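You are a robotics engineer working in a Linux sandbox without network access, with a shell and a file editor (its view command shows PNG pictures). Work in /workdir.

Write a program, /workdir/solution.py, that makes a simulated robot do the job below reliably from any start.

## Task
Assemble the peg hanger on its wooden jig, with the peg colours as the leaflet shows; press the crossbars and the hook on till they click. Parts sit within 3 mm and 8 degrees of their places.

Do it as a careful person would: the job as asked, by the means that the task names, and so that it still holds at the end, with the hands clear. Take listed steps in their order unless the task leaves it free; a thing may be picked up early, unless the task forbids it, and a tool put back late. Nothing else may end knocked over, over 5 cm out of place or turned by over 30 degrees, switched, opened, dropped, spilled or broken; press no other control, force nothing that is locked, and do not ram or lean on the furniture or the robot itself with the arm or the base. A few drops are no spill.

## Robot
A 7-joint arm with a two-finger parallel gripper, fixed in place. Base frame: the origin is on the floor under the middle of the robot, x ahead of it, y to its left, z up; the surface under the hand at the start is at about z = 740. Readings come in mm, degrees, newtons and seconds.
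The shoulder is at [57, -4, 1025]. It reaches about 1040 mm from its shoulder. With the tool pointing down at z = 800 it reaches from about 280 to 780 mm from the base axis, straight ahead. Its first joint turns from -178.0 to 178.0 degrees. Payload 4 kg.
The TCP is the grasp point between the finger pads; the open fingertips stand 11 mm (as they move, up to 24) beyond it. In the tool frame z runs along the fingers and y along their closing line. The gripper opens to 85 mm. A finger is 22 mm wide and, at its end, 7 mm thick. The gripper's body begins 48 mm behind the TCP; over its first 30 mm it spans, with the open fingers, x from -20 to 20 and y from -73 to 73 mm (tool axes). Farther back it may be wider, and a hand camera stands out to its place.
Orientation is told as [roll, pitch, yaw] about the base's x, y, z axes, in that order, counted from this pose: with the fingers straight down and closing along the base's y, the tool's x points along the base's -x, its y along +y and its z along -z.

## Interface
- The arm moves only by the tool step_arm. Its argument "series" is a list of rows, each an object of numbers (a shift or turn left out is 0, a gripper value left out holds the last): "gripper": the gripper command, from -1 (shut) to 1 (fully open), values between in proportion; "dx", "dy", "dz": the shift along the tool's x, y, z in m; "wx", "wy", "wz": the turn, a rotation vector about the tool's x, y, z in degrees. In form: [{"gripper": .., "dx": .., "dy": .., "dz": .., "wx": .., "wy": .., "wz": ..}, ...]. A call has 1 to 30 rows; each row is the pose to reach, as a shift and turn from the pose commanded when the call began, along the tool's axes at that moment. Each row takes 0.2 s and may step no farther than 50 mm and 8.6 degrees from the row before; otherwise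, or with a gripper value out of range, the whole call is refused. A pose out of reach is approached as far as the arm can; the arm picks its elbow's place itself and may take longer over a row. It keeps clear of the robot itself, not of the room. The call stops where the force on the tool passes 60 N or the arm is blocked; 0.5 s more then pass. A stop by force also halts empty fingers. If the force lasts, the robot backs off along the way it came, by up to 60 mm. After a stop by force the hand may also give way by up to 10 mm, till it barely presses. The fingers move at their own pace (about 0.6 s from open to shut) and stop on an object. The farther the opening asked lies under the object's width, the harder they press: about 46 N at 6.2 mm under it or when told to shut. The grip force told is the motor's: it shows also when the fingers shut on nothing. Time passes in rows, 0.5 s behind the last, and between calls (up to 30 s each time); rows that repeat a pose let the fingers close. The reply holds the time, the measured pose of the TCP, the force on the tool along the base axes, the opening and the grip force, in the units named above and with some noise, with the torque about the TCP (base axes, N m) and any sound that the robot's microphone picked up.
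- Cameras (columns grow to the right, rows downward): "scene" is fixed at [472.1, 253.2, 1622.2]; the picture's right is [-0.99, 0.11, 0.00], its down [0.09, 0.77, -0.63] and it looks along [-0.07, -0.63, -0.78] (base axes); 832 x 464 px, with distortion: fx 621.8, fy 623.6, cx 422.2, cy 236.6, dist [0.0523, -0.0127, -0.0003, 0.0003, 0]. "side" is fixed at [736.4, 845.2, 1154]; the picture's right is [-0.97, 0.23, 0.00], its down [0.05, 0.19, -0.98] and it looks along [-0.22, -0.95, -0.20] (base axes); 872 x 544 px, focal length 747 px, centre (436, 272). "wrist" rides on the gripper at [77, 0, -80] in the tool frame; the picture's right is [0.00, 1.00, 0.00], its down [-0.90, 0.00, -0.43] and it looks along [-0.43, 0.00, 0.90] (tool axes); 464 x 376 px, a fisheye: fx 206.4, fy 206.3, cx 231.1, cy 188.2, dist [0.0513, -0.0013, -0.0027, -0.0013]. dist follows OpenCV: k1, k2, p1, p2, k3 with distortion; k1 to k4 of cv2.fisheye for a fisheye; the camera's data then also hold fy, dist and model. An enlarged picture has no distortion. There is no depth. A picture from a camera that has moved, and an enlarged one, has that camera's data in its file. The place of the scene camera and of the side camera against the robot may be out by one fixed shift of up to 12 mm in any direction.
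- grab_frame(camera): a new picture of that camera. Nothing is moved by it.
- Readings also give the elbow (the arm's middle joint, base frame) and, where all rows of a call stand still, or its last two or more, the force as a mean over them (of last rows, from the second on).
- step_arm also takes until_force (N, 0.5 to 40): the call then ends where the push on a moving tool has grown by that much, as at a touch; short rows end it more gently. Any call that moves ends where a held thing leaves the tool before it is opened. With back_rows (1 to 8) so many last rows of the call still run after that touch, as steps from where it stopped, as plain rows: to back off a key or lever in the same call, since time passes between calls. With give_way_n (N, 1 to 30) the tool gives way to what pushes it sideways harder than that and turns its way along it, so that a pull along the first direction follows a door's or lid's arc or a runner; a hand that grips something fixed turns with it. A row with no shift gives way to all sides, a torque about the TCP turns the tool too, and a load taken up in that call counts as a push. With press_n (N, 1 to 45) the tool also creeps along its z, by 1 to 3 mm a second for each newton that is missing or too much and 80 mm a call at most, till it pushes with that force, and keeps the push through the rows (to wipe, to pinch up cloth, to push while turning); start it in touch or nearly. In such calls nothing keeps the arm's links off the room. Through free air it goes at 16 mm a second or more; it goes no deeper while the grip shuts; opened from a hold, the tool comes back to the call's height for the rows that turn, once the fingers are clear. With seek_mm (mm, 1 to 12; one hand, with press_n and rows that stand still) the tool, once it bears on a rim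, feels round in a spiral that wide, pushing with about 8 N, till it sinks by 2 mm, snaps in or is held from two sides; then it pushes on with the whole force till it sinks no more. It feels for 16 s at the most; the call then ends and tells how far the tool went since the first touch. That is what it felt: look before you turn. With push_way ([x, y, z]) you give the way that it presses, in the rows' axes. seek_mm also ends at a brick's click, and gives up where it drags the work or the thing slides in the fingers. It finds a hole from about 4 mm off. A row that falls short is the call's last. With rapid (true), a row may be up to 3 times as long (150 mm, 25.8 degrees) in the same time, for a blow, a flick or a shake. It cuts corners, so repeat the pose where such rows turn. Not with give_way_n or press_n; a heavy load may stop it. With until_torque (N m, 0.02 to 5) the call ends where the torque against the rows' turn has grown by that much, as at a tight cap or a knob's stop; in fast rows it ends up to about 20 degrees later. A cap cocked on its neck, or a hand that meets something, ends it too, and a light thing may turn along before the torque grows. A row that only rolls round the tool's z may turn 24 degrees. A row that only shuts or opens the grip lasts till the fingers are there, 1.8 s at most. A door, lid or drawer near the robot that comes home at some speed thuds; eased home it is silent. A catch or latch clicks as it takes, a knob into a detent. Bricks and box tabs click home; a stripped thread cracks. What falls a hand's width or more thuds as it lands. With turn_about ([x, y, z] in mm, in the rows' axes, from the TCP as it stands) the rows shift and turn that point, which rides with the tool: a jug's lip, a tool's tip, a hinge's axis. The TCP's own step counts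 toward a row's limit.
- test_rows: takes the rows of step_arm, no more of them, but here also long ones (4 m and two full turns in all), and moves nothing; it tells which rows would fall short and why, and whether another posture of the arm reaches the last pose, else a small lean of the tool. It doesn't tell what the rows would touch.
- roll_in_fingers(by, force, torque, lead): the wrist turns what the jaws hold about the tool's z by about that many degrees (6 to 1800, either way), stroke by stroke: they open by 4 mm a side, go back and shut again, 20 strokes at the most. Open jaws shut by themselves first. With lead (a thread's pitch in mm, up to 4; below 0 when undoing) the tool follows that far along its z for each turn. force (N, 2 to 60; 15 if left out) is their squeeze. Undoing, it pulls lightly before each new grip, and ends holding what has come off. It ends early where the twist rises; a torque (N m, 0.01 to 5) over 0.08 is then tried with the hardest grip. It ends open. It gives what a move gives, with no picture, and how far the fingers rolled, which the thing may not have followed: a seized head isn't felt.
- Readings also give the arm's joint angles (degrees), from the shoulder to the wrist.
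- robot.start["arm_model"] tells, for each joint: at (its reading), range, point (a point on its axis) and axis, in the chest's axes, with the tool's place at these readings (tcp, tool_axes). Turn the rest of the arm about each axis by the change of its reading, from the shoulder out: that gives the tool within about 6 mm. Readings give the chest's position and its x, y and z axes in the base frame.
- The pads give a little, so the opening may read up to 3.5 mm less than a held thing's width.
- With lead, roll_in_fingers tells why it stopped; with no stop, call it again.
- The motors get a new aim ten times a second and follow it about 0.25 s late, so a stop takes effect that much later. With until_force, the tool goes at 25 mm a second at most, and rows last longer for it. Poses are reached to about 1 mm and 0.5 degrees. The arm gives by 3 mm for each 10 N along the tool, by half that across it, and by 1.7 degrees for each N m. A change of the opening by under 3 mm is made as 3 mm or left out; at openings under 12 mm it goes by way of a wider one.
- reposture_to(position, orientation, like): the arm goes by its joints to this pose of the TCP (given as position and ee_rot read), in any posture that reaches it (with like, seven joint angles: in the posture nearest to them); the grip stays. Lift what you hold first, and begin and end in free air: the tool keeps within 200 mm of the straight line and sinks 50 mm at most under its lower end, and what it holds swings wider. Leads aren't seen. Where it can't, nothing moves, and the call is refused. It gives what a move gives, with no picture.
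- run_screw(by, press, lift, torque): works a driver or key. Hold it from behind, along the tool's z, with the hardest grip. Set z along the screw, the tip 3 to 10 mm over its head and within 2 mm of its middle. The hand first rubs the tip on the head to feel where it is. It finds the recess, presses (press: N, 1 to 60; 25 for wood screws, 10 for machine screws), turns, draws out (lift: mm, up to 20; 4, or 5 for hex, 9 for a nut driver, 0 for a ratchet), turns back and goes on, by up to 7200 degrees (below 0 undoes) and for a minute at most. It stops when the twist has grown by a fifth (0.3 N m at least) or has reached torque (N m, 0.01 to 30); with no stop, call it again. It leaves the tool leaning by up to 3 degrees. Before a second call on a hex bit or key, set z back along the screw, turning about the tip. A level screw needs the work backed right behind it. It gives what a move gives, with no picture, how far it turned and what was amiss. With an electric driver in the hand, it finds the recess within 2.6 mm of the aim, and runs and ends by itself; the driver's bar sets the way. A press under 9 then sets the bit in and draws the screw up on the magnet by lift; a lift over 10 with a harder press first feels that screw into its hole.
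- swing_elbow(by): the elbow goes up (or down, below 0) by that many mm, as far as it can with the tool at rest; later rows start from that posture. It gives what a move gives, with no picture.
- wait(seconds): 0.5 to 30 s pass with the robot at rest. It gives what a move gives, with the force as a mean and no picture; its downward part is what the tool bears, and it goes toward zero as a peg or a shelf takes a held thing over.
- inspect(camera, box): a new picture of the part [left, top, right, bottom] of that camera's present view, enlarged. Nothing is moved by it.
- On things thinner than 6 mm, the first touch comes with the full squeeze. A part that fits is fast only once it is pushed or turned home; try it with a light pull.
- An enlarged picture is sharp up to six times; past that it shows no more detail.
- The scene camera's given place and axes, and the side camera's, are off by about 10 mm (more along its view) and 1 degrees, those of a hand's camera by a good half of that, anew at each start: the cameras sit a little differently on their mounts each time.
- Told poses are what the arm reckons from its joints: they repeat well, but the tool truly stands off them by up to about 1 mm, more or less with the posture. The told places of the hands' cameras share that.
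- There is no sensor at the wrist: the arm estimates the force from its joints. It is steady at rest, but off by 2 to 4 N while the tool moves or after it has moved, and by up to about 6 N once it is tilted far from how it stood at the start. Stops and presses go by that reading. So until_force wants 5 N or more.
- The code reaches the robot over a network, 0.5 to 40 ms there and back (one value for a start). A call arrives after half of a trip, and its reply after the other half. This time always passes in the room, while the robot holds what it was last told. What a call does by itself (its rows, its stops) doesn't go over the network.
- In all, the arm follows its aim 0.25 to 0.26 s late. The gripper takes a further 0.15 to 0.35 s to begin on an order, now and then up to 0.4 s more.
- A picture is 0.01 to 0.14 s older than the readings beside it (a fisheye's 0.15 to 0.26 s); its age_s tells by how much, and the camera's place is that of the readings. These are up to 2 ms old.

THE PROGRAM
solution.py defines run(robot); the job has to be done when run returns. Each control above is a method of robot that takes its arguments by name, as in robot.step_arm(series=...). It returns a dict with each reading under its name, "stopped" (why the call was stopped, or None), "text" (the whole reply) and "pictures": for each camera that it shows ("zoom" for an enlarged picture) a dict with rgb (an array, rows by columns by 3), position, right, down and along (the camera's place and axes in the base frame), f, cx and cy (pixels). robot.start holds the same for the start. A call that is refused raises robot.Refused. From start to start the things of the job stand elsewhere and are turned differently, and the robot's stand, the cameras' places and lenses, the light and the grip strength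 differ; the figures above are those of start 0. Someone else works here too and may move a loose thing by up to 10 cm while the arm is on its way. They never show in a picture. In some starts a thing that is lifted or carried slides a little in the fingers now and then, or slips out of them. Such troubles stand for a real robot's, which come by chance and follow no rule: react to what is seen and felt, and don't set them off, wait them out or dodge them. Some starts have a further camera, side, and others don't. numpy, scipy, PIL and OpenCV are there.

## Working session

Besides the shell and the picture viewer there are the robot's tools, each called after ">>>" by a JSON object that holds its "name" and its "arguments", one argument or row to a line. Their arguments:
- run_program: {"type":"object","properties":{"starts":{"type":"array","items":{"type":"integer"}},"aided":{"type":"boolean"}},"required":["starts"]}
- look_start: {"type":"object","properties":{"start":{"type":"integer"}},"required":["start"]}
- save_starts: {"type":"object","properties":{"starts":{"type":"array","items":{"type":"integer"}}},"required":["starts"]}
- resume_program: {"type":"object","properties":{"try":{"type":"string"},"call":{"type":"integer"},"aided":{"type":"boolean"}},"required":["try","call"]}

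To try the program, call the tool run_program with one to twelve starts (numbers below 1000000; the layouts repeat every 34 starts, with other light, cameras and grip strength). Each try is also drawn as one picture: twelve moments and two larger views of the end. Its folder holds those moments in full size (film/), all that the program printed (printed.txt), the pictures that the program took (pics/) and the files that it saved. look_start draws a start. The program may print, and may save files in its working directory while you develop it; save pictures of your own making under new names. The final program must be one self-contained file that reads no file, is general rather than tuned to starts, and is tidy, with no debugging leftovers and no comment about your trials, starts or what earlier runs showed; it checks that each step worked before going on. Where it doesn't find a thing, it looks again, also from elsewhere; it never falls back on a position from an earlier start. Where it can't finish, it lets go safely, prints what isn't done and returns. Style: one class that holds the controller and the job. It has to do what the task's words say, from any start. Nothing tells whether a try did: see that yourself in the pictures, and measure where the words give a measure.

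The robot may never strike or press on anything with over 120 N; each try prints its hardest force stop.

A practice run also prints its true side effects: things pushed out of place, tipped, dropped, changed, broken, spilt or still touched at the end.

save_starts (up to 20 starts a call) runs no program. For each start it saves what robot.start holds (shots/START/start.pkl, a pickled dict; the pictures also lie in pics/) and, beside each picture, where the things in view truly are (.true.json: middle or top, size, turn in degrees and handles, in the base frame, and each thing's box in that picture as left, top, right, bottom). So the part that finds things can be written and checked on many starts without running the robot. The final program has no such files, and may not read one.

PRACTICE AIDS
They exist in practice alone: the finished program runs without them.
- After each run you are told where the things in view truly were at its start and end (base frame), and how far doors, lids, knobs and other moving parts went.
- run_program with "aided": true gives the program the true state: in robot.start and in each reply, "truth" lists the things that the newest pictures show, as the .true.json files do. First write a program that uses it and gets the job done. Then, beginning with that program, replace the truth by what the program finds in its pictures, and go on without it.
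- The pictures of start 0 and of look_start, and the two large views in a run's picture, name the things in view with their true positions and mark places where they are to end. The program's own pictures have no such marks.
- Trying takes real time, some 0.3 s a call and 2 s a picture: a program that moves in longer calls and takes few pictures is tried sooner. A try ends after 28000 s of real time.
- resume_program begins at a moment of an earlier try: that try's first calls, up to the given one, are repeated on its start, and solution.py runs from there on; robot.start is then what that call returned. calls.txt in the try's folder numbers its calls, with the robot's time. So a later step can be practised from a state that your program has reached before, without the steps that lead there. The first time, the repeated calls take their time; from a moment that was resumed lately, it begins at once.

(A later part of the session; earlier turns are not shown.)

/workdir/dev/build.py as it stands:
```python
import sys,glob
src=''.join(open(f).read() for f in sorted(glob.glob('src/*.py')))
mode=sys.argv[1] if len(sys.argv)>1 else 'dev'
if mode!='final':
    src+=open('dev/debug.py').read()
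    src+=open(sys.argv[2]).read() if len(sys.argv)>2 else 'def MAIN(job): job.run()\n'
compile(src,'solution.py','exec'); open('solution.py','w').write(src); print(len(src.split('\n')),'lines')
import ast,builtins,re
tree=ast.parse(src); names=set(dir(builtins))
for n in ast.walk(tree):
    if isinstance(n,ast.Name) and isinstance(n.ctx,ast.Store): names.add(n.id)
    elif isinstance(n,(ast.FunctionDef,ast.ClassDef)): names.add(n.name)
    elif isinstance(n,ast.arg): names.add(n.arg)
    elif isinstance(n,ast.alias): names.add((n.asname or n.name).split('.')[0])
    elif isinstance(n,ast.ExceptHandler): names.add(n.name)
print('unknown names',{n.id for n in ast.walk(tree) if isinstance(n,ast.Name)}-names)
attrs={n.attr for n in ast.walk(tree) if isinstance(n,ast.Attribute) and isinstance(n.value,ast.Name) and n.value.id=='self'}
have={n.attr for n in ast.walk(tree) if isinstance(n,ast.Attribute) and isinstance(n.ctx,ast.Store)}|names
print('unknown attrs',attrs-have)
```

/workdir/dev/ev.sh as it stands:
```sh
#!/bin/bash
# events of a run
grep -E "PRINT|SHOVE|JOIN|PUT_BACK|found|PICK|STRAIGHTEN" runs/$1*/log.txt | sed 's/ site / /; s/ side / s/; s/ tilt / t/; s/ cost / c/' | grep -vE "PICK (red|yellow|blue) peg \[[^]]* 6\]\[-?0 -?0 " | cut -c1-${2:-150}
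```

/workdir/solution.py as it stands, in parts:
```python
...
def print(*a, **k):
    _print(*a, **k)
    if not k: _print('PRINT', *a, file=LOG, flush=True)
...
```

>>> {"name": "run_program", "arguments": {
  "starts": [449,450,451,452,453,454,455,456,457,458,459,460]
}}

```text
start 449: the program ran to its end; ended at 1350 s after 706 calls; force stops 0; side effects: none; picture: runs/068_start449/film.png
truly, at the start (base frame, mm): hanger spine middle [632.0, -194.0, 754.0], turned -43.0 degrees; red peg middle [202.0, -555.0, 779.0], turned -135.0 degrees; red peg middle [202.0, -498.0, 779.0], turned -135.0 degrees; red peg middle [173.0, -640.0, 779.0], turned -135.0 degrees; red peg middle [173.0, -583.0, 779.0], turned -135.0 degrees; yellow peg middle [117.0, -583.0, 779.0], turned -135.0 degrees; yellow peg middle [258.0, -555.0, 779.0], turned -135.0 degrees; yellow peg middle [173.0, -527.0, 779.0], turned -135.0 degrees; yellow peg middle [202.0, -612.0, 779.0], turned -135.0 degrees; blue peg middle [230.0, -583.0, 779.0], turned -135.0 degrees; blue peg middle [145.0, -555.0, 779.0], turned -135.0 degrees; blue peg middle [230.0, -527.0, 779.0], turned -135.0 degrees; blue peg middle [145.0, -612.0, 779.0], turned -135.0 degrees; white crossbar middle [515.0, -310.0, 744.0], turned -114.0 degrees; white crossbar middle [435.0, -213.0, 744.0], turned -53.0 degrees; white crossbar middle [597.0, -241.0, 744.0], turned -127.0 degrees
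truly, at the end (base frame, mm): hanger spine middle [397.0, -431.0, 824.0], turned -135.0 degrees; red peg middle [473.0, -401.0, 805.0], turned -135.0 degrees; red peg middle [497.0, -427.0, 805.0], turned -134.0 degrees; red peg middle [401.0, -330.0, 805.0], turned -135.0 degrees; red peg middle [426.0, -355.0, 805.0], turned -134.0 degrees; yellow peg middle [349.0, -383.0, 805.0], turned 45.0 degrees; yellow peg middle [444.0, -479.0, 805.0], turned -135.0 degrees; yellow peg middle [420.0, -455.0, 805.0], turned -134.0 degrees; yellow peg middle [373.0, -408.0, 805.0], turned -135.0 degrees; blue peg middle [367.0, -508.0, 805.0], turned -135.0 degrees; blue peg middle [321.0, -461.0, 805.0], turned -135.0 degrees; blue peg middle [392.0, -533.0, 805.0], turned -135.0 degrees; blue peg middle [296.0, -437.0, 805.0], turned -135.0 degrees; white crossbar middle [450.0, -378.0, 824.0], turned -135.0 degrees; white crossbar middle [344.0, -485.0, 824.0], turned -135.0 degrees; white crossbar middle [397.0, -431.0, 824.0], turned -135.0 degrees
the fingers met something near the spine
the arm was stopped on its way (stopped in row 10: the held thing left the tool; the commanded pose is now the measured one)
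the arm was stopped on its way (stopped in row 4: the held thing left the tool; the commanded pose is now the measured one)
the arm was stopped on its way (stopped in row 5: the held thing left the tool; the commanded pose is now the measured one)
The hanger is assembled.
calls 706 cpu 194 clock 1349.9

start 450: the program ran to its end; ended at 710 s after 405 calls; force stops 0; side effects: none; picture: runs/068_start450/film.png
truly, at the start (base frame, mm): hanger spine middle [699.0, -71.0, 754.0], turned -48.0 degrees; red peg middle [308.0, -449.0, 779.0], turned -135.0 degrees; red peg middle [308.0, -392.0, 779.0], turned -135.0 degrees; red peg middle [280.0, -534.0, 779.0], turned -135.0 degrees; red peg middle [279.0, -477.0, 779.0], turned -135.0 degrees; yellow peg middle [223.0, -477.0, 779.0], turned -135.0 degrees; yellow peg middle [364.0, -449.0, 779.0], turned -135.0 degrees; yellow peg middle [279.0, -421.0, 779.0], turned -135.0 degrees; yellow peg middle [308.0, -505.0, 779.0], turned -135.0 degrees; blue peg middle [336.0, -477.0, 779.0], turned -135.0 degrees; blue peg middle [251.0, -449.0, 779.0], turned -135.0 degrees; blue peg middle [336.0, -421.0, 779.0], turned -135.0 degrees; blue peg middle [251.0, -505.0, 779.0], turned -135.0 degrees; white crossbar middle [586.0, -193.0, 744.0], turned -144.0 degrees; white crossbar middle [613.0, -122.0, 744.0], turned -143.0 degrees; white crossbar middle [684.0, -123.0, 744.0], turned -133.0 degrees
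truly, at the end (base frame, mm): hanger spine middle [503.0, -325.0, 824.0], turned -135.0 degrees; red peg middle [579.0, -296.0, 805.0], turned -135.0 degrees; red peg middle [604.0, -320.0, 805.0], turned -135.0 degrees; red peg middle [508.0, -224.0, 805.0], turned -135.0 degrees; red peg middle [533.0, -249.0, 805.0], turned -135.0 degrees; yellow peg middle [455.0, -277.0, 805.0], turned -135.0 degrees; yellow peg middle [551.0, -374.0, 805.0], turned -135.0 degrees; yellow peg middle [526.0, -349.0, 805.0], turned -135.0 degrees; yellow peg middle [480.0, -302.0, 805.0], turned -135.0 degrees; blue peg middle [473.0, -402.0, 805.0], turned -136.0 degrees; blue peg middle [427.0, -355.0, 805.0], turned -135.0 degrees; blue peg middle [498.0, -426.0, 805.0], turned -135.0 degrees; blue peg middle [402.0, -330.0, 805.0], turned -135.0 degrees; white crossbar middle [556.0, -272.0, 824.0], turned -135.0 degrees; white crossbar middle [503.0, -325.0, 824.0], turned -135.0 degrees; white crossbar middle [450.0, -378.0, 824.0], turned -135.0 degrees
The hanger is assembled.
calls 405 cpu 66 clock 710.2

start 451: the program ran to its end; ended at 886 s after 490 calls; force stops 0; side effects: none; picture: runs/068_start451/film.png
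truly, at the start (base frame, mm): hanger spine middle [641.0, -248.0, 754.0], turned 117.0 degrees; red peg middle [237.0, -590.0, 779.0], turned -135.0 degrees; red peg middle [237.0, -534.0, 779.0], turned -135.0 degrees; red peg middle [209.0, -675.0, 779.0], turned -135.0 degrees; red peg middle [209.0, -619.0, 779.0], turned -135.0 degrees; yellow peg middle [152.0, -619.0, 779.0], turned -135.0 degrees; yellow peg middle [294.0, -590.0, 779.0], turned -135.0 degrees; yellow peg middle [209.0, -562.0, 779.0], turned -135.0 degrees; yellow peg middle [237.0, -647.0, 779.0], turned -135.0 degrees; blue peg middle [265.0, -619.0, 779.0], turned -135.0 degrees; blue peg middle [181.0, -590.0, 779.0], turned -135.0 degrees; blue peg middle [265.0, -562.0, 779.0], turned -135.0 degrees; blue peg middle [181.0, -647.0, 779.0], turned -135.0 degrees; white crossbar middle [346.0, -388.0, 744.0], turned 153.0 degrees; white crossbar middle [586.0, -315.0, 744.0], turned -127.0 degrees; white crossbar middle [468.0, -305.0, 744.0], turned 63.0 degrees
truly, at the end (base frame, mm): hanger spine middle [432.0, -467.0, 824.0], turned 45.0 degrees; red peg middle [508.0, -437.0, 805.0], turned -135.0 degrees; red peg middle [533.0, -462.0, 805.0], turned -135.0 degrees; red peg middle [436.0, -366.0, 805.0], turned -135.0 degrees; red peg middle [461.0, -391.0, 805.0], turned -135.0 degrees; yellow peg middle [383.0, -420.0, 805.0], turned -135.0 degrees; yellow peg middle [480.0, -515.0, 805.0], turned -135.0 degrees; yellow peg middle [454.0, -490.0, 805.0], turned -135.0 degrees; yellow peg middle [408.0, -444.0, 805.0], turned -135.0 degrees; blue peg middle [402.0, -543.0, 805.0], turned -134.0 degrees; blue peg middle [355.0, -498.0, 805.0], turned -134.0 degrees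; blue peg middle [427.0, -568.0, 805.0], turned -134.0 degrees; blue peg middle [330.0, -473.0, 805.0], turned -134.0 degrees; white crossbar middle [485.0, -414.0, 824.0], turned -135.0 degrees; white crossbar middle [432.0, -467.0, 824.0], turned -135.0 degrees; white crossbar middle [379.0, -520.0, 824.0], turned 46.0 degrees
the fingers have missed the crossbar
the arm was stopped on its way (stopped in row 5: the held thing left the tool; the commanded pose is now the measured one)
The hanger is assembled.
calls 490 cpu 97 clock 886.3

start 452: the program ran to its end; ended at 944 s after 518 calls; force stops 0; side effects: none; picture: runs/068_start452/film.png
truly, at the start (base frame, mm): hanger spine middle [770.0, -325.0, 754.0], turned 96.0 degrees; red peg middle [237.0, -590.0, 779.0], turned -135.0 degrees; red peg middle [237.0, -534.0, 779.0], turned -135.0 degrees; red peg middle [209.0, -675.0, 779.0], turned -135.0 degrees; red peg middle [209.0, -619.0, 779.0], turned -135.0 degrees; yellow peg middle [152.0, -619.0, 779.0], turned -135.0 degrees; yellow peg middle [293.0, -590.0, 779.0], turned -135.0 degrees; yellow peg middle [209.0, -562.0, 779.0], turned -135.0 degrees; yellow peg middle [237.0, -647.0, 779.0], turned -135.0 degrees; blue peg middle [265.0, -619.0, 779.0], turned -135.0 degrees; blue peg middle [180.0, -590.0, 779.0], turned -135.0 degrees; blue peg middle [265.0, -562.0, 779.0], turned -135.0 degrees; blue peg middle [180.0, -647.0, 779.0], turned -135.0 degrees; white crossbar middle [558.0, -357.0, 744.0], turned -124.0 degrees; white crossbar middle [607.0, -311.0, 744.0], turned -135.0 degrees; white crossbar middle [483.0, -250.0, 744.0], turned 142.0 degrees
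truly, at the end (base frame, mm): hanger spine middle [431.0, -467.0, 824.0], turned 45.0 degrees; red peg middle [508.0, -437.0, 805.0], turned -135.0 degrees; red peg middle [533.0, -462.0, 805.0], turned -135.0 degrees; red peg middle [436.0, -366.0, 805.0], turned -134.0 degrees; red peg middle [461.0, -391.0, 805.0], turned -135.0 degrees; yellow peg middle [384.0, -419.0, 805.0], turned -135.0 degrees; yellow peg middle [479.0, -516.0, 805.0], turned -135.0 degrees; yellow peg middle [455.0, -491.0, 805.0], turned -135.0 degrees; yellow peg middle [408.0, -444.0, 805.0], turned -136.0 degrees; blue peg middle [402.0, -543.0, 805.0], turned -135.0 degrees; blue peg middle [355.0, -497.0, 805.0], turned -135.0 degrees; blue peg middle [427.0, -569.0, 805.0], turned -135.0 degrees; blue peg middle [330.0, -473.0, 805.0], turned -135.0 degrees; white crossbar middle [431.0, -467.0, 824.0], turned -135.0 degrees; white crossbar middle [378.0, -520.0, 824.0], turned -135.0 degrees; white crossbar middle [485.0, -414.0, 824.0], turned 45.0 degrees
the hook is not where it should be
the hook cannot be made out in the fingers
The hanger is assembled.
calls 518 cpu 126 clock 943.5

start 453: the program ran to its end; ended at 783 s after 425 calls; force stops 0; side effects: none; picture: runs/068_start453/film.png
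truly, at the start (base frame, mm): hanger spine middle [731.0, -213.0, 754.0], turned -44.0 degrees; red peg middle [272.0, -555.0, 779.0], turned -135.0 degrees; red peg middle [272.0, -499.0, 779.0], turned -135.0 degrees; red peg middle [244.0, -640.0, 779.0], turned -135.0 degrees; red peg middle [244.0, -583.0, 779.0], turned -135.0 degrees; yellow peg middle [187.0, -583.0, 779.0], turned -135.0 degrees; yellow peg middle [329.0, -555.0, 779.0], turned -135.0 degrees; yellow peg middle [244.0, -527.0, 779.0], turned -135.0 degrees; yellow peg middle [272.0, -612.0, 779.0], turned -135.0 degrees; blue peg middle [301.0, -583.0, 779.0], turned -135.0 degrees; blue peg middle [216.0, -555.0, 779.0], turned -135.0 degrees; blue peg middle [301.0, -527.0, 779.0], turned -135.0 degrees; blue peg middle [216.0, -612.0, 779.0], turned -135.0 degrees; white crossbar middle [425.0, -337.0, 744.0], turned 139.0 degrees; white crossbar middle [536.0, -274.0, 744.0], turned -128.0 degrees; white crossbar middle [617.0, -236.0, 744.0], turned 69.0 degrees
truly, at the end (base frame, mm): hanger spine middle [467.0, -432.0, 824.0], turned -135.0 degrees; red peg middle [543.0, -402.0, 805.0], turned -136.0 degrees; red peg middle [569.0, -426.0, 805.0], turned -135.0 degrees; red peg middle [497.0, -356.0, 805.0], turned -135.0 degrees; red peg middle [472.0, -331.0, 805.0], turned -136.0 degrees; yellow peg middle [515.0, -480.0, 805.0], turned -135.0 degrees; yellow peg middle [490.0, -455.0, 805.0], turned -135.0 degrees; yellow peg middle [444.0, -408.0, 805.0], turned -135.0 degrees; yellow peg middle [419.0, -383.0, 805.0], turned -135.0 degrees; blue peg middle [366.0, -436.0, 805.0], turned -135.0 degrees; blue peg middle [391.0, -461.0, 805.0], turned -135.0 degrees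; blue peg middle [462.0, -533.0, 805.0], turned -139.0 degrees; blue peg middle [437.0, -508.0, 805.0], turned -135.0 degrees; white crossbar middle [520.0, -379.0, 824.0], turned -135.0 degrees; white crossbar middle [467.0, -432.0, 824.0], turned -135.0 degrees; white crossbar middle [414.0, -485.0, 824.0], turned 45.0 degrees
The hanger is assembled.
calls 425 cpu 111 clock 782.5

start 454: the program ran to its end; ended at 1114 s after 581 calls; force stops 0; side effects: none; picture: runs/068_start454/film.png
truly, at the start (base frame, mm): hanger spine middle [735.0, -242.0, 754.0], turned -64.0 degrees; red peg middle [272.0, -626.0, 779.0], turned -135.0 degrees; red peg middle [272.0, -569.0, 779.0], turned -135.0 degrees; red peg middle [244.0, -711.0, 779.0], turned -135.0 degrees; red peg middle [244.0, -654.0, 779.0], turned -135.0 degrees; yellow peg middle [188.0, -654.0, 779.0], turned -135.0 degrees; yellow peg middle [329.0, -626.0, 779.0], turned -135.0 degrees; yellow peg middle [244.0, -597.0, 779.0], turned -135.0 degrees; yellow peg middle [273.0, -682.0, 779.0], turned -135.0 degrees; blue peg middle [301.0, -654.0, 779.0], turned -135.0 degrees; blue peg middle [216.0, -626.0, 779.0], turned -135.0 degrees; blue peg middle [301.0, -597.0, 779.0], turned -135.0 degrees; blue peg middle [216.0, -682.0, 779.0], turned -135.0 degrees; white crossbar middle [591.0, -378.0, 744.0], turned -135.0 degrees; white crossbar middle [626.0, -343.0, 744.0], turned -135.0 degrees; white crossbar middle [661.0, -307.0, 744.0], turned -135.0 degrees
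truly, at the end (base frame, mm): hanger spine middle [467.0, -502.0, 824.0], turned -135.0 degrees; red peg middle [543.0, -473.0, 805.0], turned -135.0 degrees; red peg middle [568.0, -497.0, 805.0], turned -135.0 degrees; red peg middle [472.0, -402.0, 805.0], turned -135.0 degrees; red peg middle [497.0, -426.0, 805.0], turned -135.0 degrees; yellow peg middle [443.0, -479.0, 805.0], turned -135.0 degrees; yellow peg middle [515.0, -551.0, 805.0], turned -135.0 degrees; yellow peg middle [491.0, -526.0, 805.0], turned -136.0 degrees; yellow peg middle [419.0, -454.0, 805.0], turned -135.0 degrees; blue peg middle [391.0, -532.0, 805.0], turned -135.0 degrees; blue peg middle [438.0, -579.0, 805.0], turned -135.0 degrees; blue peg middle [462.0, -604.0, 805.0], turned -135.0 degrees; blue peg middle [366.0, -508.0, 805.0], turned -135.0 degrees; white crossbar middle [414.0, -556.0, 824.0], turned -135.0 degrees; white crossbar middle [520.0, -449.0, 824.0], turned -135.0 degrees; white crossbar middle [467.0, -502.0, 824.0], turned -135.0 degrees
the arm was stopped on its way (stopped in row 7: the held thing left the tool; the commanded pose is now the measured one)
the fingers have missed the crossbar
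the arm was stopped on its way (stopped in row 5: the held thing left the tool; the commanded pose is now the measured one)
the hook is not where it should be
The hanger is assembled.
calls 581 cpu 146 clock 1113.4

start 455: the program ran to its end; ended at 811 s after 424 calls; force stops 0; side effects: none; picture: runs/068_start455/film.png
truly, at the start (base frame, mm): hanger spine middle [672.0, -111.0, 754.0], turned 152.0 degrees; red peg middle [237.0, -520.0, 779.0], turned -135.0 degrees; red peg middle [237.0, -463.0, 779.0], turned -135.0 degrees; red peg middle [209.0, -604.0, 779.0], turned -135.0 degrees; red peg middle [209.0, -548.0, 779.0], turned -135.0 degrees; yellow peg middle [152.0, -548.0, 779.0], turned -135.0 degrees; yellow peg middle [294.0, -520.0, 779.0], turned -135.0 degrees; yellow peg middle [209.0, -491.0, 779.0], turned -135.0 degrees; yellow peg middle [237.0, -576.0, 779.0], turned -135.0 degrees; blue peg middle [265.0, -548.0, 779.0], turned -135.0 degrees; blue peg middle [181.0, -520.0, 779.0], turned -135.0 degrees; blue peg middle [265.0, -491.0, 779.0], turned -135.0 degrees; blue peg middle [181.0, -576.0, 779.0], turned -135.0 degrees; white crossbar middle [506.0, -267.0, 744.0], turned -129.0 degrees; white crossbar middle [565.0, -234.0, 744.0], turned -130.0 degrees; white crossbar middle [588.0, -183.0, 744.0], turned -134.0 degrees
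truly, at the end (base frame, mm): hanger spine middle [432.0, -396.0, 824.0], turned 45.0 degrees; red peg middle [509.0, -367.0, 805.0], turned -135.0 degrees; red peg middle [533.0, -391.0, 805.0], turned -135.0 degrees; red peg middle [436.0, -295.0, 805.0], turned -135.0 degrees; red peg middle [462.0, -319.0, 805.0], turned -135.0 degrees; yellow peg middle [383.0, -348.0, 805.0], turned -135.0 degrees; yellow peg middle [480.0, -444.0, 805.0], turned -134.0 degrees; yellow peg middle [455.0, -419.0, 805.0], turned -135.0 degrees; yellow peg middle [409.0, -373.0, 805.0], turned -135.0 degrees; blue peg middle [402.0, -473.0, 805.0], turned -135.0 degrees; blue peg middle [356.0, -426.0, 805.0], turned -135.0 degrees; blue peg middle [427.0, -497.0, 805.0], turned -135.0 degrees; blue peg middle [331.0, -401.0, 805.0], turned -132.0 degrees; white crossbar middle [485.0, -343.0, 824.0], turned -135.0 degrees; white crossbar middle [432.0, -396.0, 824.0], turned -135.0 degrees; white crossbar middle [379.0, -449.0, 824.0], turned -135.0 degrees
The hanger is assembled.
calls 424 cpu 155 clock 810.5

start 456: the program ran to its end; ended at 901 s after 456 calls; force stops 0; side effects: none; picture: runs/068_start456/film.png
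truly, at the start (base frame, mm): hanger spine middle [646.0, -101.0, 754.0], turned 137.0 degrees; red peg middle [237.0, -449.0, 779.0], turned -135.0 degrees; red peg middle [237.0, -392.0, 779.0], turned -135.0 degrees; red peg middle [209.0, -534.0, 779.0], turned -135.0 degrees; red peg middle [209.0, -477.0, 779.0], turned -135.0 degrees; yellow peg middle [152.0, -477.0, 779.0], turned -135.0 degrees; yellow peg middle [294.0, -449.0, 779.0], turned -135.0 degrees; yellow peg middle [209.0, -421.0, 779.0], turned -135.0 degrees; yellow peg middle [237.0, -505.0, 779.0], turned -135.0 degrees; blue peg middle [265.0, -477.0, 779.0], turned -135.0 degrees; blue peg middle [180.0, -449.0, 779.0], turned -135.0 degrees; blue peg middle [265.0, -421.0, 779.0], turned -135.0 degrees; blue peg middle [181.0, -506.0, 779.0], turned -135.0 degrees; white crossbar middle [318.0, -291.0, 744.0], turned -22.0 degrees; white crossbar middle [549.0, -139.0, 744.0], turned -128.0 degrees; white crossbar middle [626.0, -131.0, 744.0], turned -135.0 degrees
truly, at the end (base frame, mm): hanger spine middle [432.0, -325.0, 824.0], turned 45.0 degrees; red peg middle [533.0, -320.0, 805.0], turned -135.0 degrees; red peg middle [437.0, -224.0, 805.0], turned -135.0 degrees; red peg middle [461.0, -249.0, 805.0], turned -135.0 degrees; red peg middle [509.0, -296.0, 805.0], turned -135.0 degrees; yellow peg middle [456.0, -348.0, 805.0], turned -135.0 degrees; yellow peg middle [480.0, -374.0, 805.0], turned -135.0 degrees; yellow peg middle [384.0, -277.0, 805.0], turned -136.0 degrees; yellow peg middle [408.0, -302.0, 805.0], turned -136.0 degrees; blue peg middle [331.0, -331.0, 805.0], turned -135.0 degrees; blue peg middle [356.0, -355.0, 805.0], turned -135.0 degrees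; blue peg middle [427.0, -427.0, 805.0], turned -134.0 degrees; blue peg middle [402.0, -402.0, 805.0], turned -135.0 degrees; white crossbar middle [485.0, -272.0, 824.0], turned 45.0 degrees; white crossbar middle [432.0, -325.0, 824.0], turned -135.0 degrees; white crossbar middle [379.0, -378.0, 824.0], turned -135.0 degrees
the arm was stopped on its way (stopped in row 4: the held thing left the tool; the commanded pose is now the measured one)
The hanger is assembled.
calls 456 cpu 176 clock 901.0

start 457: the program ran to its end; ended at 732 s after 408 calls; force stops 0; side effects: none; picture: runs/068_start457/film.png
truly, at the start (base frame, mm): hanger spine middle [789.0, -200.0, 754.0], turned 132.0 degrees; red peg middle [308.0, -520.0, 779.0], turned -135.0 degrees; red peg middle [308.0, -463.0, 779.0], turned -135.0 degrees; red peg middle [280.0, -604.0, 779.0], turned -135.0 degrees; red peg middle [280.0, -548.0, 779.0], turned -135.0 degrees; yellow peg middle [223.0, -548.0, 779.0], turned -135.0 degrees; yellow peg middle [364.0, -520.0, 779.0], turned -135.0 degrees; yellow peg middle [280.0, -491.0, 779.0], turned -135.0 degrees; yellow peg middle [308.0, -576.0, 779.0], turned -135.0 degrees; blue peg middle [336.0, -548.0, 779.0], turned -135.0 degrees; blue peg middle [251.0, -520.0, 779.0], turned -135.0 degrees; blue peg middle [336.0, -491.0, 779.0], turned -135.0 degrees; blue peg middle [251.0, -576.0, 779.0], turned -135.0 degrees; white crossbar middle [440.0, -287.0, 744.0], turned 160.0 degrees; white crossbar middle [582.0, -230.0, 744.0], turned -138.0 degrees; white crossbar middle [659.0, -215.0, 744.0], turned -124.0 degrees
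truly, at the end (base frame, mm): hanger spine middle [503.0, -396.0, 824.0], turned 45.0 degrees; red peg middle [579.0, -366.0, 805.0], turned -135.0 degrees; red peg middle [604.0, -391.0, 805.0], turned -135.0 degrees; red peg middle [507.0, -295.0, 805.0], turned -135.0 degrees; red peg middle [532.0, -320.0, 805.0], turned -134.0 degrees; yellow peg middle [455.0, -348.0, 805.0], turned -135.0 degrees; yellow peg middle [551.0, -444.0, 805.0], turned -139.0 degrees; yellow peg middle [526.0, -419.0, 805.0], turned -131.0 degrees; yellow peg middle [479.0, -373.0, 805.0], turned -135.0 degrees; blue peg middle [473.0, -472.0, 805.0], turned -134.0 degrees; blue peg middle [426.0, -425.0, 805.0], turned -135.0 degrees; blue peg middle [498.0, -497.0, 805.0], turned -135.0 degrees; blue peg middle [401.0, -402.0, 805.0], turned -135.0 degrees; white crossbar middle [556.0, -343.0, 824.0], turned -135.0 degrees; white crossbar middle [450.0, -449.0, 824.0], turned -135.0 degrees; white crossbar middle [503.0, -396.0, 824.0], turned -135.0 degrees
The hanger is assembled.
calls 408 cpu 88 clock 731.6

start 458: the program ran to its end; ended at 755 s after 409 calls; force stops 0; side effects: none; picture: runs/068_start458/film.png
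truly, at the start (base frame, mm): hanger spine middle [736.0, -246.0, 754.0], turned -41.0 degrees; red peg middle [308.0, -590.0, 779.0], turned -135.0 degrees; red peg middle [308.0, -534.0, 779.0], turned -135.0 degrees; red peg middle [280.0, -675.0, 779.0], turned -135.0 degrees; red peg middle [280.0, -619.0, 779.0], turned -135.0 degrees; yellow peg middle [223.0, -619.0, 779.0], turned -135.0 degrees; yellow peg middle [364.0, -590.0, 779.0], turned -135.0 degrees; yellow peg middle [280.0, -562.0, 779.0], turned -135.0 degrees; yellow peg middle [308.0, -647.0, 779.0], turned -135.0 degrees; blue peg middle [336.0, -619.0, 779.0], turned -135.0 degrees; blue peg middle [251.0, -590.0, 779.0], turned -135.0 degrees; blue peg middle [336.0, -562.0, 779.0], turned -135.0 degrees; blue peg middle [251.0, -647.0, 779.0], turned -135.0 degrees; white crossbar middle [598.0, -347.0, 744.0], turned -117.0 degrees; white crossbar middle [647.0, -297.0, 744.0], turned -138.0 degrees; white crossbar middle [682.0, -268.0, 744.0], turned -136.0 degrees
truly, at the end (base frame, mm): hanger spine middle [503.0, -467.0, 824.0], turned -135.0 degrees; red peg middle [579.0, -437.0, 805.0], turned -135.0 degrees; red peg middle [604.0, -462.0, 805.0], turned -135.0 degrees; red peg middle [508.0, -366.0, 805.0], turned -137.0 degrees; red peg middle [532.0, -390.0, 805.0], turned -134.0 degrees; yellow peg middle [479.0, -443.0, 805.0], turned -134.0 degrees; yellow peg middle [551.0, -515.0, 805.0], turned -135.0 degrees; yellow peg middle [526.0, -490.0, 805.0], turned -135.0 degrees; yellow peg middle [454.0, -419.0, 805.0], turned -135.0 degrees; blue peg middle [473.0, -543.0, 805.0], turned 45.0 degrees; blue peg middle [426.0, -497.0, 805.0], turned -135.0 degrees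; blue peg middle [498.0, -568.0, 805.0], turned -135.0 degrees; blue peg middle [402.0, -472.0, 805.0], turned -135.0 degrees; white crossbar middle [556.0, -414.0, 824.0], turned -135.0 degrees; white crossbar middle [450.0, -520.0, 824.0], turned -135.0 degrees; white crossbar middle [503.0, -467.0, 824.0], turned -135.0 degrees
The hanger is assembled.
calls 409 cpu 74 clock 754.6

start 459: the program ran to its end; ended at 786 s after 434 calls; force stops 0; side effects: none; picture: runs/068_start459/film.png
truly, at the start (base frame, mm): hanger spine middle [613.0, -253.0, 754.0], turned -44.0 degrees; red peg middle [202.0, -555.0, 779.0], turned -135.0 degrees; red peg middle [202.0, -498.0, 779.0], turned -135.0 degrees; red peg middle [173.0, -640.0, 779.0], turned -135.0 degrees; red peg middle [173.0, -583.0, 779.0], turned -135.0 degrees; yellow peg middle [117.0, -583.0, 779.0], turned -135.0 degrees; yellow peg middle [258.0, -555.0, 779.0], turned -135.0 degrees; yellow peg middle [173.0, -527.0, 779.0], turned -135.0 degrees; yellow peg middle [202.0, -612.0, 779.0], turned -135.0 degrees; blue peg middle [230.0, -583.0, 779.0], turned -135.0 degrees; blue peg middle [145.0, -555.0, 779.0], turned -135.0 degrees; blue peg middle [230.0, -527.0, 779.0], turned -135.0 degrees; blue peg middle [145.0, -612.0, 779.0], turned -135.0 degrees; white crossbar middle [510.0, -318.0, 744.0], turned -139.0 degrees; white crossbar middle [559.0, -271.0, 744.0], turned -131.0 degrees; white crossbar middle [359.0, -275.0, 744.0], turned -40.0 degrees
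truly, at the end (base frame, mm): hanger spine middle [396.0, -432.0, 824.0], turned -135.0 degrees; red peg middle [473.0, -402.0, 805.0], turned -134.0 degrees; red peg middle [497.0, -427.0, 805.0], turned -135.0 degrees; red peg middle [401.0, -331.0, 805.0], turned -135.0 degrees; red peg middle [426.0, -356.0, 805.0], turned -135.0 degrees; yellow peg middle [348.0, -384.0, 805.0], turned -135.0 degrees; yellow peg middle [444.0, -480.0, 805.0], turned -135.0 degrees; yellow peg middle [419.0, -455.0, 805.0], turned -136.0 degrees; yellow peg middle [372.0, -408.0, 805.0], turned -135.0 degrees; blue peg middle [367.0, -508.0, 805.0], turned -135.0 degrees; blue peg middle [320.0, -462.0, 805.0], turned -135.0 degrees; blue peg middle [391.0, -533.0, 805.0], turned -135.0 degrees; blue peg middle [295.0, -437.0, 805.0], turned -135.0 degrees; white crossbar middle [396.0, -432.0, 824.0], turned -135.0 degrees; white crossbar middle [449.0, -379.0, 824.0], turned -135.0 degrees; white crossbar middle [343.0, -485.0, 824.0], turned 45.0 degrees
The hanger is assembled.
calls 434 cpu 80 clock 786.4

start 460: the program ran to its end; ended at 754 s after 418 calls; force stops 0; side effects: none; picture: runs/068_start460/film.png
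truly, at the start (base frame, mm): hanger spine middle [537.0, -169.0, 754.0], turned -47.0 degrees; red peg middle [131.0, -555.0, 779.0], turned -135.0 degrees; red peg middle [131.0, -498.0, 779.0], turned -135.0 degrees; red peg middle [103.0, -640.0, 779.0], turned -135.0 degrees; red peg middle [103.0, -583.0, 779.0], turned -135.0 degrees; yellow peg middle [46.0, -583.0, 779.0], turned -135.0 degrees; yellow peg middle [188.0, -555.0, 779.0], turned -135.0 degrees; yellow peg middle [103.0, -527.0, 779.0], turned -135.0 degrees; yellow peg middle [131.0, -612.0, 779.0], turned -135.0 degrees; blue peg middle [159.0, -583.0, 779.0], turned -135.0 degrees; blue peg middle [74.0, -555.0, 779.0], turned -135.0 degrees; blue peg middle [159.0, -527.0, 779.0], turned -135.0 degrees; blue peg middle [74.0, -612.0, 779.0], turned -135.0 degrees; white crossbar middle [249.0, -342.0, 744.0], turned -42.0 degrees; white crossbar middle [439.0, -276.0, 744.0], turned -142.0 degrees; white crossbar middle [565.0, -277.0, 744.0], turned 53.0 degrees
truly, at the end (base frame, mm): hanger spine middle [326.0, -431.0, 824.0], turned -135.0 degrees; red peg middle [355.0, -356.0, 805.0], turned -135.0 degrees; red peg middle [427.0, -426.0, 805.0], turned -136.0 degrees; red peg middle [330.0, -330.0, 805.0], turned -136.0 degrees; red peg middle [402.0, -402.0, 805.0], turned -135.0 degrees; yellow peg middle [278.0, -383.0, 805.0], turned -135.0 degrees; yellow peg middle [374.0, -479.0, 805.0], turned -135.0 degrees; yellow peg middle [349.0, -455.0, 805.0], turned -136.0 degrees; yellow peg middle [302.0, -408.0, 805.0], turned -135.0 degrees; blue peg middle [250.0, -461.0, 805.0], turned -135.0 degrees; blue peg middle [296.0, -508.0, 805.0], turned -135.0 degrees;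 blue peg middle [321.0, -533.0, 805.0], turned -135.0 degrees; blue peg middle [224.0, -437.0, 805.0], turned -135.0 degrees; white crossbar middle [273.0, -485.0, 824.0], turned 45.0 degrees; white crossbar middle [326.0, -431.0, 824.0], turned -135.0 degrees; white crossbar middle [379.0, -378.0, 824.0], turned 45.0 degrees
The hanger is assembled.
calls 418 cpu 70 clock 754.1
```

```bash
cd /workdir; cat /tmp/hk.py | head -30; python /tmp/hk.py 068; grep -B8 "met something" runs/068_start449/log.txt | cut -c1-190; bash dev/ev.sh 068_start452 170 | tail -12; grep -B7 "cannot be made out" runs/068_start452/log.txt | cut -c1-190
```

```text
exec(open('dev/off.py').read())
import multiprocessing as mp
def one(d):
    if 'is assembled' not in open(d+'/printed.txt').read() or not os.path.exists(d+'/world.pkl'): return None
    try: j,view,R=replay(d[5:])
    except Exception as e: return d+repr(e)
    idx=[n for n,r in enumerate(R) if r[0]=='inspect'][-3:]
    V=[view(n) for n in idx]; seat=pose(Z*88)
    m,s=max((j.fit(HOOK,seat@pose(turn=Z*a),V,(3,3,3,3,3,15),NO_BOXES,3) for a in (0,12,-12)),key=lambda r:r[1])
    return f'{d[5:]} sup {s:.2f} at {(m[:3,3]-seat[:3,3]).round(1)} turn {turn_of(m).round(1)}'
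with mp.Pool(2) as p:
    for o in p.map(one,[d for pat in sys.argv[1:] for d in sorted(glob.glob(f'runs/{pat}*'))]):
        if o: print(o)
068_start449 sup 0.64 at [-0.  -1.3  1.5] turn [-0.8  0.  -0.4]
068_start450 sup 0.65 at [ 0.3 -1.2  2.3] turn [-0.7 -0.  -0.8]
068_start451 sup 0.58 at [-0.5 -1.3  0.3] turn [-0.8  0.4 -0.5]
068_start452 sup 0.60 at [-0.4 -1.   1.2] turn [-0.7 -0.  -1.2]
068_start453 sup 0.59 at [-0.1 -1.2  1.4] turn [-0.8  0.  -0.5]
068_start454 sup 0.59 at [-0.5 -1.1  1.6] turn [-0.9 -0.1 -0.4]
068_start455 sup 0.62 at [-0.1 -0.8  1.8] turn [-0.4  0.2 -0.6]
068_start456 sup 0.61 at [-0.1 -1.5  1.2] turn [-0.8 -0.  -0.1]
068_start457 sup 0.68 at [ 0.2 -1.   0.9] turn [-0.5 -0.1 -1. ]
068_start458 sup 0.61 at [ 0.  -1.3  1.2] turn [-0.7  0.3 -0.5]
068_start459 sup 0.62 at [-0.4 -0.9  1.1] turn [-0.6 -0.  -0.3]
068_start460 sup 0.65 at [-0.2 -1.3  1.2] turn [-0.9 -0.1 -0.5]
#50  step2  [222 69.4 29] psi 60 lean 32 err [0 0 0.3] 0.1 F [2 0 0] op 16.0  
#51  step3 g24 [222 69.4 29] psi 60 lean 32 err [0 0 0.3] 0.1 F [2 0 0] op 24.1  
#52  step8  [203.5 37.5 88.4] psi 60 lean 32 err [-0.2 -0.1 -0.2] 0.0 F [0 -1 -1] op 24.1  
#52 PICK spine [334.5 1.4 -0][0 0 91.9] site [0 0 5] w 16 side 1 tilt 0 0 0 cost 0 -> [0 0 70][0 0 0]
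#53  step16 g26 [334.6 1.6 96] psi 92 lean 0 err [0 0.2 0.1] 0.2 F [0 -1 3] op 26.9  
#54  fit64 spine v1 sup 0.96 [334.6 1.3 -0][-0 0 91.8] d [0.1 -0.1 -0] [-0 -0 -0.1]
#55  step3  [334.6 1.9 85.8] psi 92 lean 0 err [0 0.5 -0.1] 0.3 F [0 -1 3] op 26.9  
#56  step17 uf [335.3 0.6 33.6] psi 92 lean 0 err [0.7 -0.8 7.7] 0.3 F [0 -3 3] op 26.9 stopped in row 16: the force on the tool chan ["stopped in row 16: the force on the tool changed by as
PRINT the fingers met something near the spine
#387 PICK hook [-340.7 -1.4 10][-40.7 103.6 -103.4] [15 0 56] w 11 s1 t-32 -30 0 c87 -> [251.9 52.1 -0][0 0 120]
#400 PICK hook [251.9 51.7 0][0 0 119.8] [0 0 24] w 6 s1 t0 0 0 c0 -> [0 0 88][0 0 0]
PRINT the hook is not where it should be
#428   found hook [241 27.9 9.5][-8.4 128.8 -118.1]
#428 PICK hook [241 27.9 9.5][-8.4 128.8 -118.1] [0 0 10] w 16 s1 t0 0 0 c0 -> [216.1 51.9 9.5][-72.9 72.9 -66.8]
#439 PICK hook [216.4 51.1 9.5][-72.9 73 -66.9] [0 0 17] w 16 s1 t-42 0 0 c26 -> [251.9 52.1 -0][0 0 120]
#451 PICK hook [252.4 51.9 0][0 0 119.9] [0 0 24] w 6 s1 t-20 0 0 c10 -> [0 0 88][0 0 0]
PRINT the hook cannot be made out in the fingers
#491   found hook [251.6 52.4 0][-0 0 0.4]
#491 PICK hook [251.6 52.4 0][-0 0 0.4] [0 0 24] w 6 s1 t0 0 0 c0 -> [0 0 88][0 0 0]
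PRINT The hanger is assembled.
PRINT calls 518 cpu 126 clock 943.5
#455  step3  [262.1 30.9 101.9] psi 118 lean 20 err [0.2 -0.1 -0.3] 0.2 F [-1 -1 2] op 23.6  
#456  step17 uf [252.2 49.1 46.3] psi 118 lean 20 err [-0 -0.1 0.4] 0.2 F [0 -1 0] op 23.6  
#457  step3 g0 [252.5 49.2 46.4] psi 118 lean 20 err [0.3 0.1 0.5] 0.1 F [0 -1 1] op 6.5  
#458  step7  [252.2 49.1 86.1] psi 118 lean 20 err [-0 -0.1 0.2] 0.1 F [0 -2 2] op 6.5  
#458 INSERT hook
#460  step27  [-3.1 0.2 160.7] psi 0 lean 20 err [0.2 0.2 -0.6] 0.2 F [0 -2 0] op 6.5  
#461  fit207 hook v1 sup 0.17 [-3.8 0.5 46.7][0 179.6 0.1] d [-0.2 0.5 0.3] [-0 -0.2 -0]
PRINT the hook cannot be made out in the fingers
```

```bash
cd /workdir && cp -r src /tmp/src_068 && cat src/c_see.py src/z_end.py; python dev/build.py final; python -m pyflakes solution.py 2>&1 | head; python - <<'E'
import ast,re
src=open('/workdir/solution.py').read(); t=ast.parse(src)
defs=[n.name for n in ast.walk(t) if isinstance(n,ast.FunctionDef)]+[x.id for n in t.body if isinstance(n,ast.Assign) for tg in n.targets for x in ast.walk(tg) if isinstance(x,ast.Name)]
print('unused',[d for d in set(defs) if len(re.findall(r'\b'+d+r'\b',src))<2])
print([l for l in src.split('\n') if '#' in l and '# ---' not in l])
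E
```

```text
    # ------------------------------------------------------------------------------ seeing

    def view_of(self, picture, on_hand=True):
        """A picture with its camera; a hand picture keeps the pose of the tool instead."""
        camera = inv(self.origin) @ frame(picture["position"], picture["down"], picture["along"])
        view = SimpleNamespace(rgb=picture["rgb"] * self.balance, f=picture["f"], maps={},
                               centre=np.array([picture["cx"], picture["cy"]]), camera=camera,
                               tool=None, opening=self.opening)
        if on_hand:
            view.tool = camera @ inv(MOUNT)
            view.tool[:3, 3] = self.tool[:3, 3]
        return view

    def camera_of(self, view):
        return view.camera if view.tool is None else view.tool @ self.mount

    @staticmethod
    def pixels(view, seen):
        """Where points given in the camera's frame fall in the picture."""
        return seen[..., :2] / np.maximum(seen[..., 2:], 1) * view.f + view.centre

    @staticmethod
    def coloured(view, colour):
        if colour not in view.maps:
            view.maps[colour] = colour_map(view.rgb, colour)
        return view.maps[colour]

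    def look(self, points, margin=8.0):
        """An enlarged hand picture that takes in these points and a margin round them."""
        lens = self.robot.start["pictures"]["wrist"]
        height, width = lens["rgb"].shape[:2]
        points = (np.asarray(points)[:, None] + CORNERS * margin).reshape(-1, 3)
        seen = apply(inv(self.tool @ self.mount), points)
        off_axis = np.maximum(norm(seen[:, :2], axis=1), 1e-6)
        theta = np.minimum(np.arctan2(off_axis, seen[:, 2]), np.radians(50))
        spots = seen[:, :2] * (lens["f"] * theta * (1 + lens["dist"][0] * theta ** 2)
                               / off_axis)[:, None] + (lens["cx"], lens["cy"])
        middle, half = (spots.min(0) + spots.max(0)) / 2, np.maximum(np.ptp(spots, axis=0) / 2, 30)
        box = np.clip([*(middle - half), *(middle + half)], 0, [width, height] * 2)
        reply = self.robot.inspect(camera="wrist", box=[int(v) for v in box])
        return self.view_of(reply["pictures"]["zoom"])

    def outline(self, kind, m, view, screens):
        """Points on the thing's visible outline, their pixels and their outward directions."""
        camera = self.camera_of(view)
        to_camera = inv(camera) @ m
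        pieces = []
        for solid in kind.solids:
            points, seen = solid.points, apply(to_camera, solid.points)
            if seen[:, 2].min() < 20:
                continue
            spots = self.pixels(view, seen)
            order = cv2.convexHull(spots.astype(np.float32), returnPoints=False)[:, 0]
            sides = np.roll(spots[order], -1, 0) - spots[order]
            lengths = norm(sides, axis=1) + 1e-9
            outward = sides[:, ::-1] * (1, -1) / lengths[:, None]
            marks = np.arange(1.0, lengths.sum(), max(4.0, lengths.sum() / 400))
            side = np.searchsorted(np.cumsum(lengths), marks)
            if kind.top_edges_only:
                axis = abs(m[2, :3]).argmax()
                on_top = (points[order, axis] - solid.place[axis, 3]) * m[2, axis] > 0
                wanted = (on_top & np.roll(on_top, -1))[side]
                marks, side = marks[wanted], side[wanted]
            share = ((marks - np.cumsum(lengths)[side]) / lengths[side] + 1)[:, None]
            samples = points[order][side] * (1 - share) + points[np.roll(order, -1)][side] * share
            pieces.append((samples, outward[side], outward, (outward * spots[order]).sum(1)))
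        if not pieces:
            return np.zeros((0, 3)), np.zeros((0, 2)), np.zeros((0, 2))
        points, normals = (np.vstack([piece[k] for piece in pieces]) for k in (0, 1))
        spots = self.pixels(view, apply(to_camera, points))
        outer = np.all([((spots + 2 * normals) @ outward.T - offsets).max(1) > 0
                        for _, _, outward, offsets in pieces], axis=0)
        rims = apply(to_camera, kind.rims)
        near = (np.diff(norm(rims, axis=2))[:, 0] > 0.04) & (abs(m[2, 1]) < 0.7)
        ways = np.diff(self.pixels(view, rims[near]), axis=1)[:, 0]
        points = np.vstack([points[outer], kind.rims[near, 0]])
        normals = np.vstack([normals[outer], ways / norm(ways, axis=1, keepdims=True)])
        spots = self.pixels(view, apply(to_camera, points))
        keep = ((spots > 4) & (spots < np.array(view.rgb.shape[1::-1]) - 5)).all(1)
        if view.tool is not None:
            screens = np.vstack([screens, moved(view.tool, finger_boxes(view.opening))])
            _, y, z = apply(inv(view.tool) @ m, points).T  # Between the fingers it is too dark.
            keep &= (abs(y) > view.opening / 2 + 4) | (z > tip_reach(view.opening) - 10)
        screens = np.vstack([screens, moved(m, kind.boxes[len(kind.solids):])])
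        eye, places = camera[:3, 3], apply(m, points)
        keep &= (1 - free_share(eye, places, screens)) * norm(places - eye, axis=1) < 2.5
        if kind is CROSSBAR:  # White doesn't show in front of the leaflet.
            leaflet = grown(self.fixtures["leaflet"][:1], 6)
            keep &= free_share(eye, eye + 5 * (places - eye), leaflet) == 1
        return points[keep], spots[keep], normals[keep]

    def edges(self, view, colour, spots, normals, reach):
        """Looks across an outline for the edge where the colour ends; gives offset and success."""
        steps = np.arange(-reach - 4, reach + 4.1, 0.5, dtype=np.float32)
        across = spots[:, None] + normals[:, None] * steps[:, None]
        along = (normals[:, ::-1] * (1, -1))[:, None]

        def profile(image):
            return sum(cv2.remap(image, (across + k * along).astype(np.float32), None,
                                 cv2.INTER_LINEAR, borderMode=cv2.BORDER_REPLICATE)
                       for k in (-1.5, 0, 1.5)) / 3

        slope = 2 * norm(gaussian_filter1d(profile(view.rgb), 1.6, axis=1, order=1), axis=2)
        share = profile(self.coloured(view, colour))
        drop = share[:, 2:-14] - share[:, 14:-2]
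        before, peak, after = slope[:, 7:-9], slope[:, 8:-8], slope[:, 9:-7]
        is_edge = (peak >= before) & (peak > after) & (peak > 3) & (drop > 0.15)
        merit = is_edge * np.sqrt(peak) * drop * (1 - 0.5 * abs(steps[8:-8]) / reach)
        best = np.arange(len(spots)), merit.argmax(1)
        bend = np.minimum(before[best] - 2 * peak[best] + after[best], -1e-6)
        return steps[8:-8][best[1]] + (before[best] - after[best]) / (4 * bend), merit[best] > 0

    def fit(self, kind, guess, views, spread, screens, reach=5.0, axes=np.eye(4), calibrate=False):
        """Fits the thing's outline to the views; gives its pose and how well they bear it out.

        That support is the share of the outline that lies on edges, in the weakest direction.
        spread tells how far the guess may be off, in shifts and turns along the given axes.
        With calibrate, the camera's place on the hand is fitted too.
        """
        local, mount = inv(axes) @ guess, self.mount
        pivot = apply(local, kind.middle)
        spread = np.array([*spread, 0.3] + [6, 6, 6, 0.7, 0.7, 0.7] * calibrate, float)

        def place(x):
            if calibrate:
                self.mount = mount @ pose(x[7:10], x[10:])
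            return axes @ nudged(local, x, pivot)

        def misses(x, found):
            m = place(x)
            return np.concatenate([
                ((self.pixels(view, apply(inv(self.camera_of(view)) @ m, points)) - targets)
                 * normals).sum(1) + x[6] for view, points, targets, normals, _ in found])

        x, support = np.zeros(len(spread)), 0.0
        for span in np.geomspace(reach, 0.6, 3 + int(np.log2(reach))):
            m, found, total = place(x), [], 2 * np.eye(2)
            for view in views:
                points, spots, normals = self.outline(kind, m, view, screens)
                if len(points) < 8:
                    continue
                scale = view.f / np.median(apply(inv(self.camera_of(view)) @ m, points)[:, 2])
                offsets, good = self.edges(view, kind.colour, spots, normals,
                                           int(max(3, span * scale)))
                targets = spots + normals * offsets[:, None]
                found.append((view, points[good], targets[good], normals[good],
                              np.full(good.sum(), max(scale, 2.5))))
                total += normals.T @ normals
            if sum(len(entry[1]) for entry in found) < 15:
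                return place(np.zeros(len(spread))), 0.0
            scales = np.concatenate([entry[4] for entry in found])
            for width in (span / 2, span / 4, span / 4):
                miss = misses(x, found)
                slopes = np.column_stack([(misses(x + 0.01 * step, found) - miss) / 0.01
                                          for step in np.eye(len(x))])
                weights = 1 / (1 + (miss / scales / width) ** 2) / (0.4 * scales) ** 2
                x -= np.linalg.solve((slopes.T * weights) @ slopes + np.diag(spread ** -2),
                                     (slopes.T * weights) @ miss + x / spread ** 2)
            borne = np.vstack([entry[3] for entry in found])[abs(misses(x, found)) < 0.5 * scales]
            support = np.linalg.eigvals(inv(total) @ (borne.T @ borne + 1.3 * np.eye(2))).real.min()
        return place(x), support

    def screen(self, views, screens, decoys=NO_BOXES):
        """Notes for each pixel the height below which the screens hide what lies there.

        Pixels that show a decoy, which has the colour that is sought, tell nothing at all.
        """
        for view in views:
            camera, size = self.camera_of(view), view.rgb.shape[1::-1]
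            columns, rows = np.meshgrid(*(np.linspace(1, n - 2, n // 3) for n in size))
            rays = np.dstack([(np.dstack([columns, rows]) - view.centre) / view.f, rows * 0 + 1])
            eye, ends = camera[:3, 3], apply(camera, 3000 * rays.reshape(-1, 3))
            hand = NO_BOXES if view.tool is None else moved(view.tool, self.body(view.opening))
            shares = free_share(eye, ends, grown(np.vstack([screens, hand]), 1.5))
            heights = np.where(shares < 1, eye[2] + shares * (ends[:, 2] - eye[2]), -100)
            heights[free_share(eye, ends, grown(decoys, 1.5)) < 1] = 1000
            view.floor = cv2.resize(np.float32(heights.reshape(rows.shape)), size,
                                    interpolation=cv2.INTER_NEAREST)

    def evidence(self, views, colour, area):
        """For each cell of an area, the share of the views reaching it that show that colour."""
        votes, voters = np.zeros((2, *area.size[::-1]), np.float32)
        for view in views:
            lens = np.array([[view.f, 0, view.centre[0]], [0, view.f, view.centre[1]], [0, 0, 1]])
            cells = lens @ (inv(self.camera_of(view)) @ area.origin)[:3] * (*area.step, 1)
            for level in range(area.size[2]):
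                clear = np.float32(view.floor < area.origin[2, 3] + level * area.step[2] + 4)
                plane = np.column_stack([cells[:, :2], cells[:, 3] + level * cells[:, 2]])
                for layer, total in ((self.coloured(view, colour) * clear, votes), (clear, voters)):
                    total[level] += cv2.warpPerspective(
                        layer, plane, tuple(area.size[:2]),
                        flags=cv2.INTER_LINEAR | cv2.WARP_INVERSE_MAP)
        return votes / np.maximum(voters, min(len(views), 1.6))

    @staticmethod
    def best_match(kind, volume, area, turns):
        """The pose at which the thing's colour pattern fits the evidence best, and its score.

        turns lists orientations, each with a handicap; lying on the table earns a small bonus.
        """
        cells = np.argwhere(volume > 0.55)[:, ::-1]
        cells = cells[::max(1, len(cells) // 30000)]
        limit = np.array(area.size) - 1

        def sample(spots):
            inside = np.clip(spots, 0, limit)
            return volume[inside[..., 2], inside[..., 1], inside[..., 0]]

        best = -1.0, None
        for turn, handicap in turns:
            on, off = (np.rint(apply(turn, points - kind.on[0]) / area.step).astype(int)
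                       for points in (kind.on, kind.off))
            left = cells[sample(cells + on[1]) > 0.3]
            left = left[sample(left + on[-1]) > 0.2]
            if not len(left):
                continue
            scores = (sample(left[:, None] + on).mean(1) - 0.7 * sample(left[:, None] + off).mean(1)
                      - handicap)
            foot = left[:, 2] * area.step[2] + apply(turn, kind.points - kind.on[0])[:, 2].min()
            scores -= 0.06 * (foot > 9) + 0.03 * np.maximum(-foot - 4, 0)
            k = scores.argmax()
            if scores[k] > best[0]:
                best = scores[k], area.origin @ pose(left[k] * area.step) @ turn @ pose(-kind.on[0])
        return best

    @staticmethod
    def turns_of(kind, leans=(0,)):
        """The orientations in which to search for a thing; its other rests look much the same."""
        long_axis = np.eye(3)[np.ptp(kind.points, axis=0).argmax()]
        turns = []
        for rest in kind.rests[:3 if kind.small else 1]:
            hinge = unit(np.cross(apply(rest, long_axis), Z))
            for lean in leans if hinge.any() else (0,):
                turns += [(pose(turn=Z * yaw) @ pose(turn=hinge * lean) @ rest, 0.08 * (lean != 0))
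                          for yaw in range(0, 360, 5)]
        return turns


def run(robot):
    Assembler(robot).run()
1853 lines
unknown names set()
unknown attrs set()
python3.13: No module named pyflakes
unused ['__init__']
['# How far a pose may be off, in shifts and turns, for a thing that lies flat and for any other.', '            _, y, z = apply(inv(view.tool) @ m, points).T  # Between the fingers it is too dark.', "        if kind is CROSSBAR:  # White doesn't show in front of the leaflet.", "        for nearer in (0, 18, -18):  # The camera's place is least sure along its view.", '        if kind is HOOK:  # Too little of it shows to tell which way it may have slid.', '        if roll and not thing.kind.small:  # Let go on an edge, it tips onto the next face.']
```

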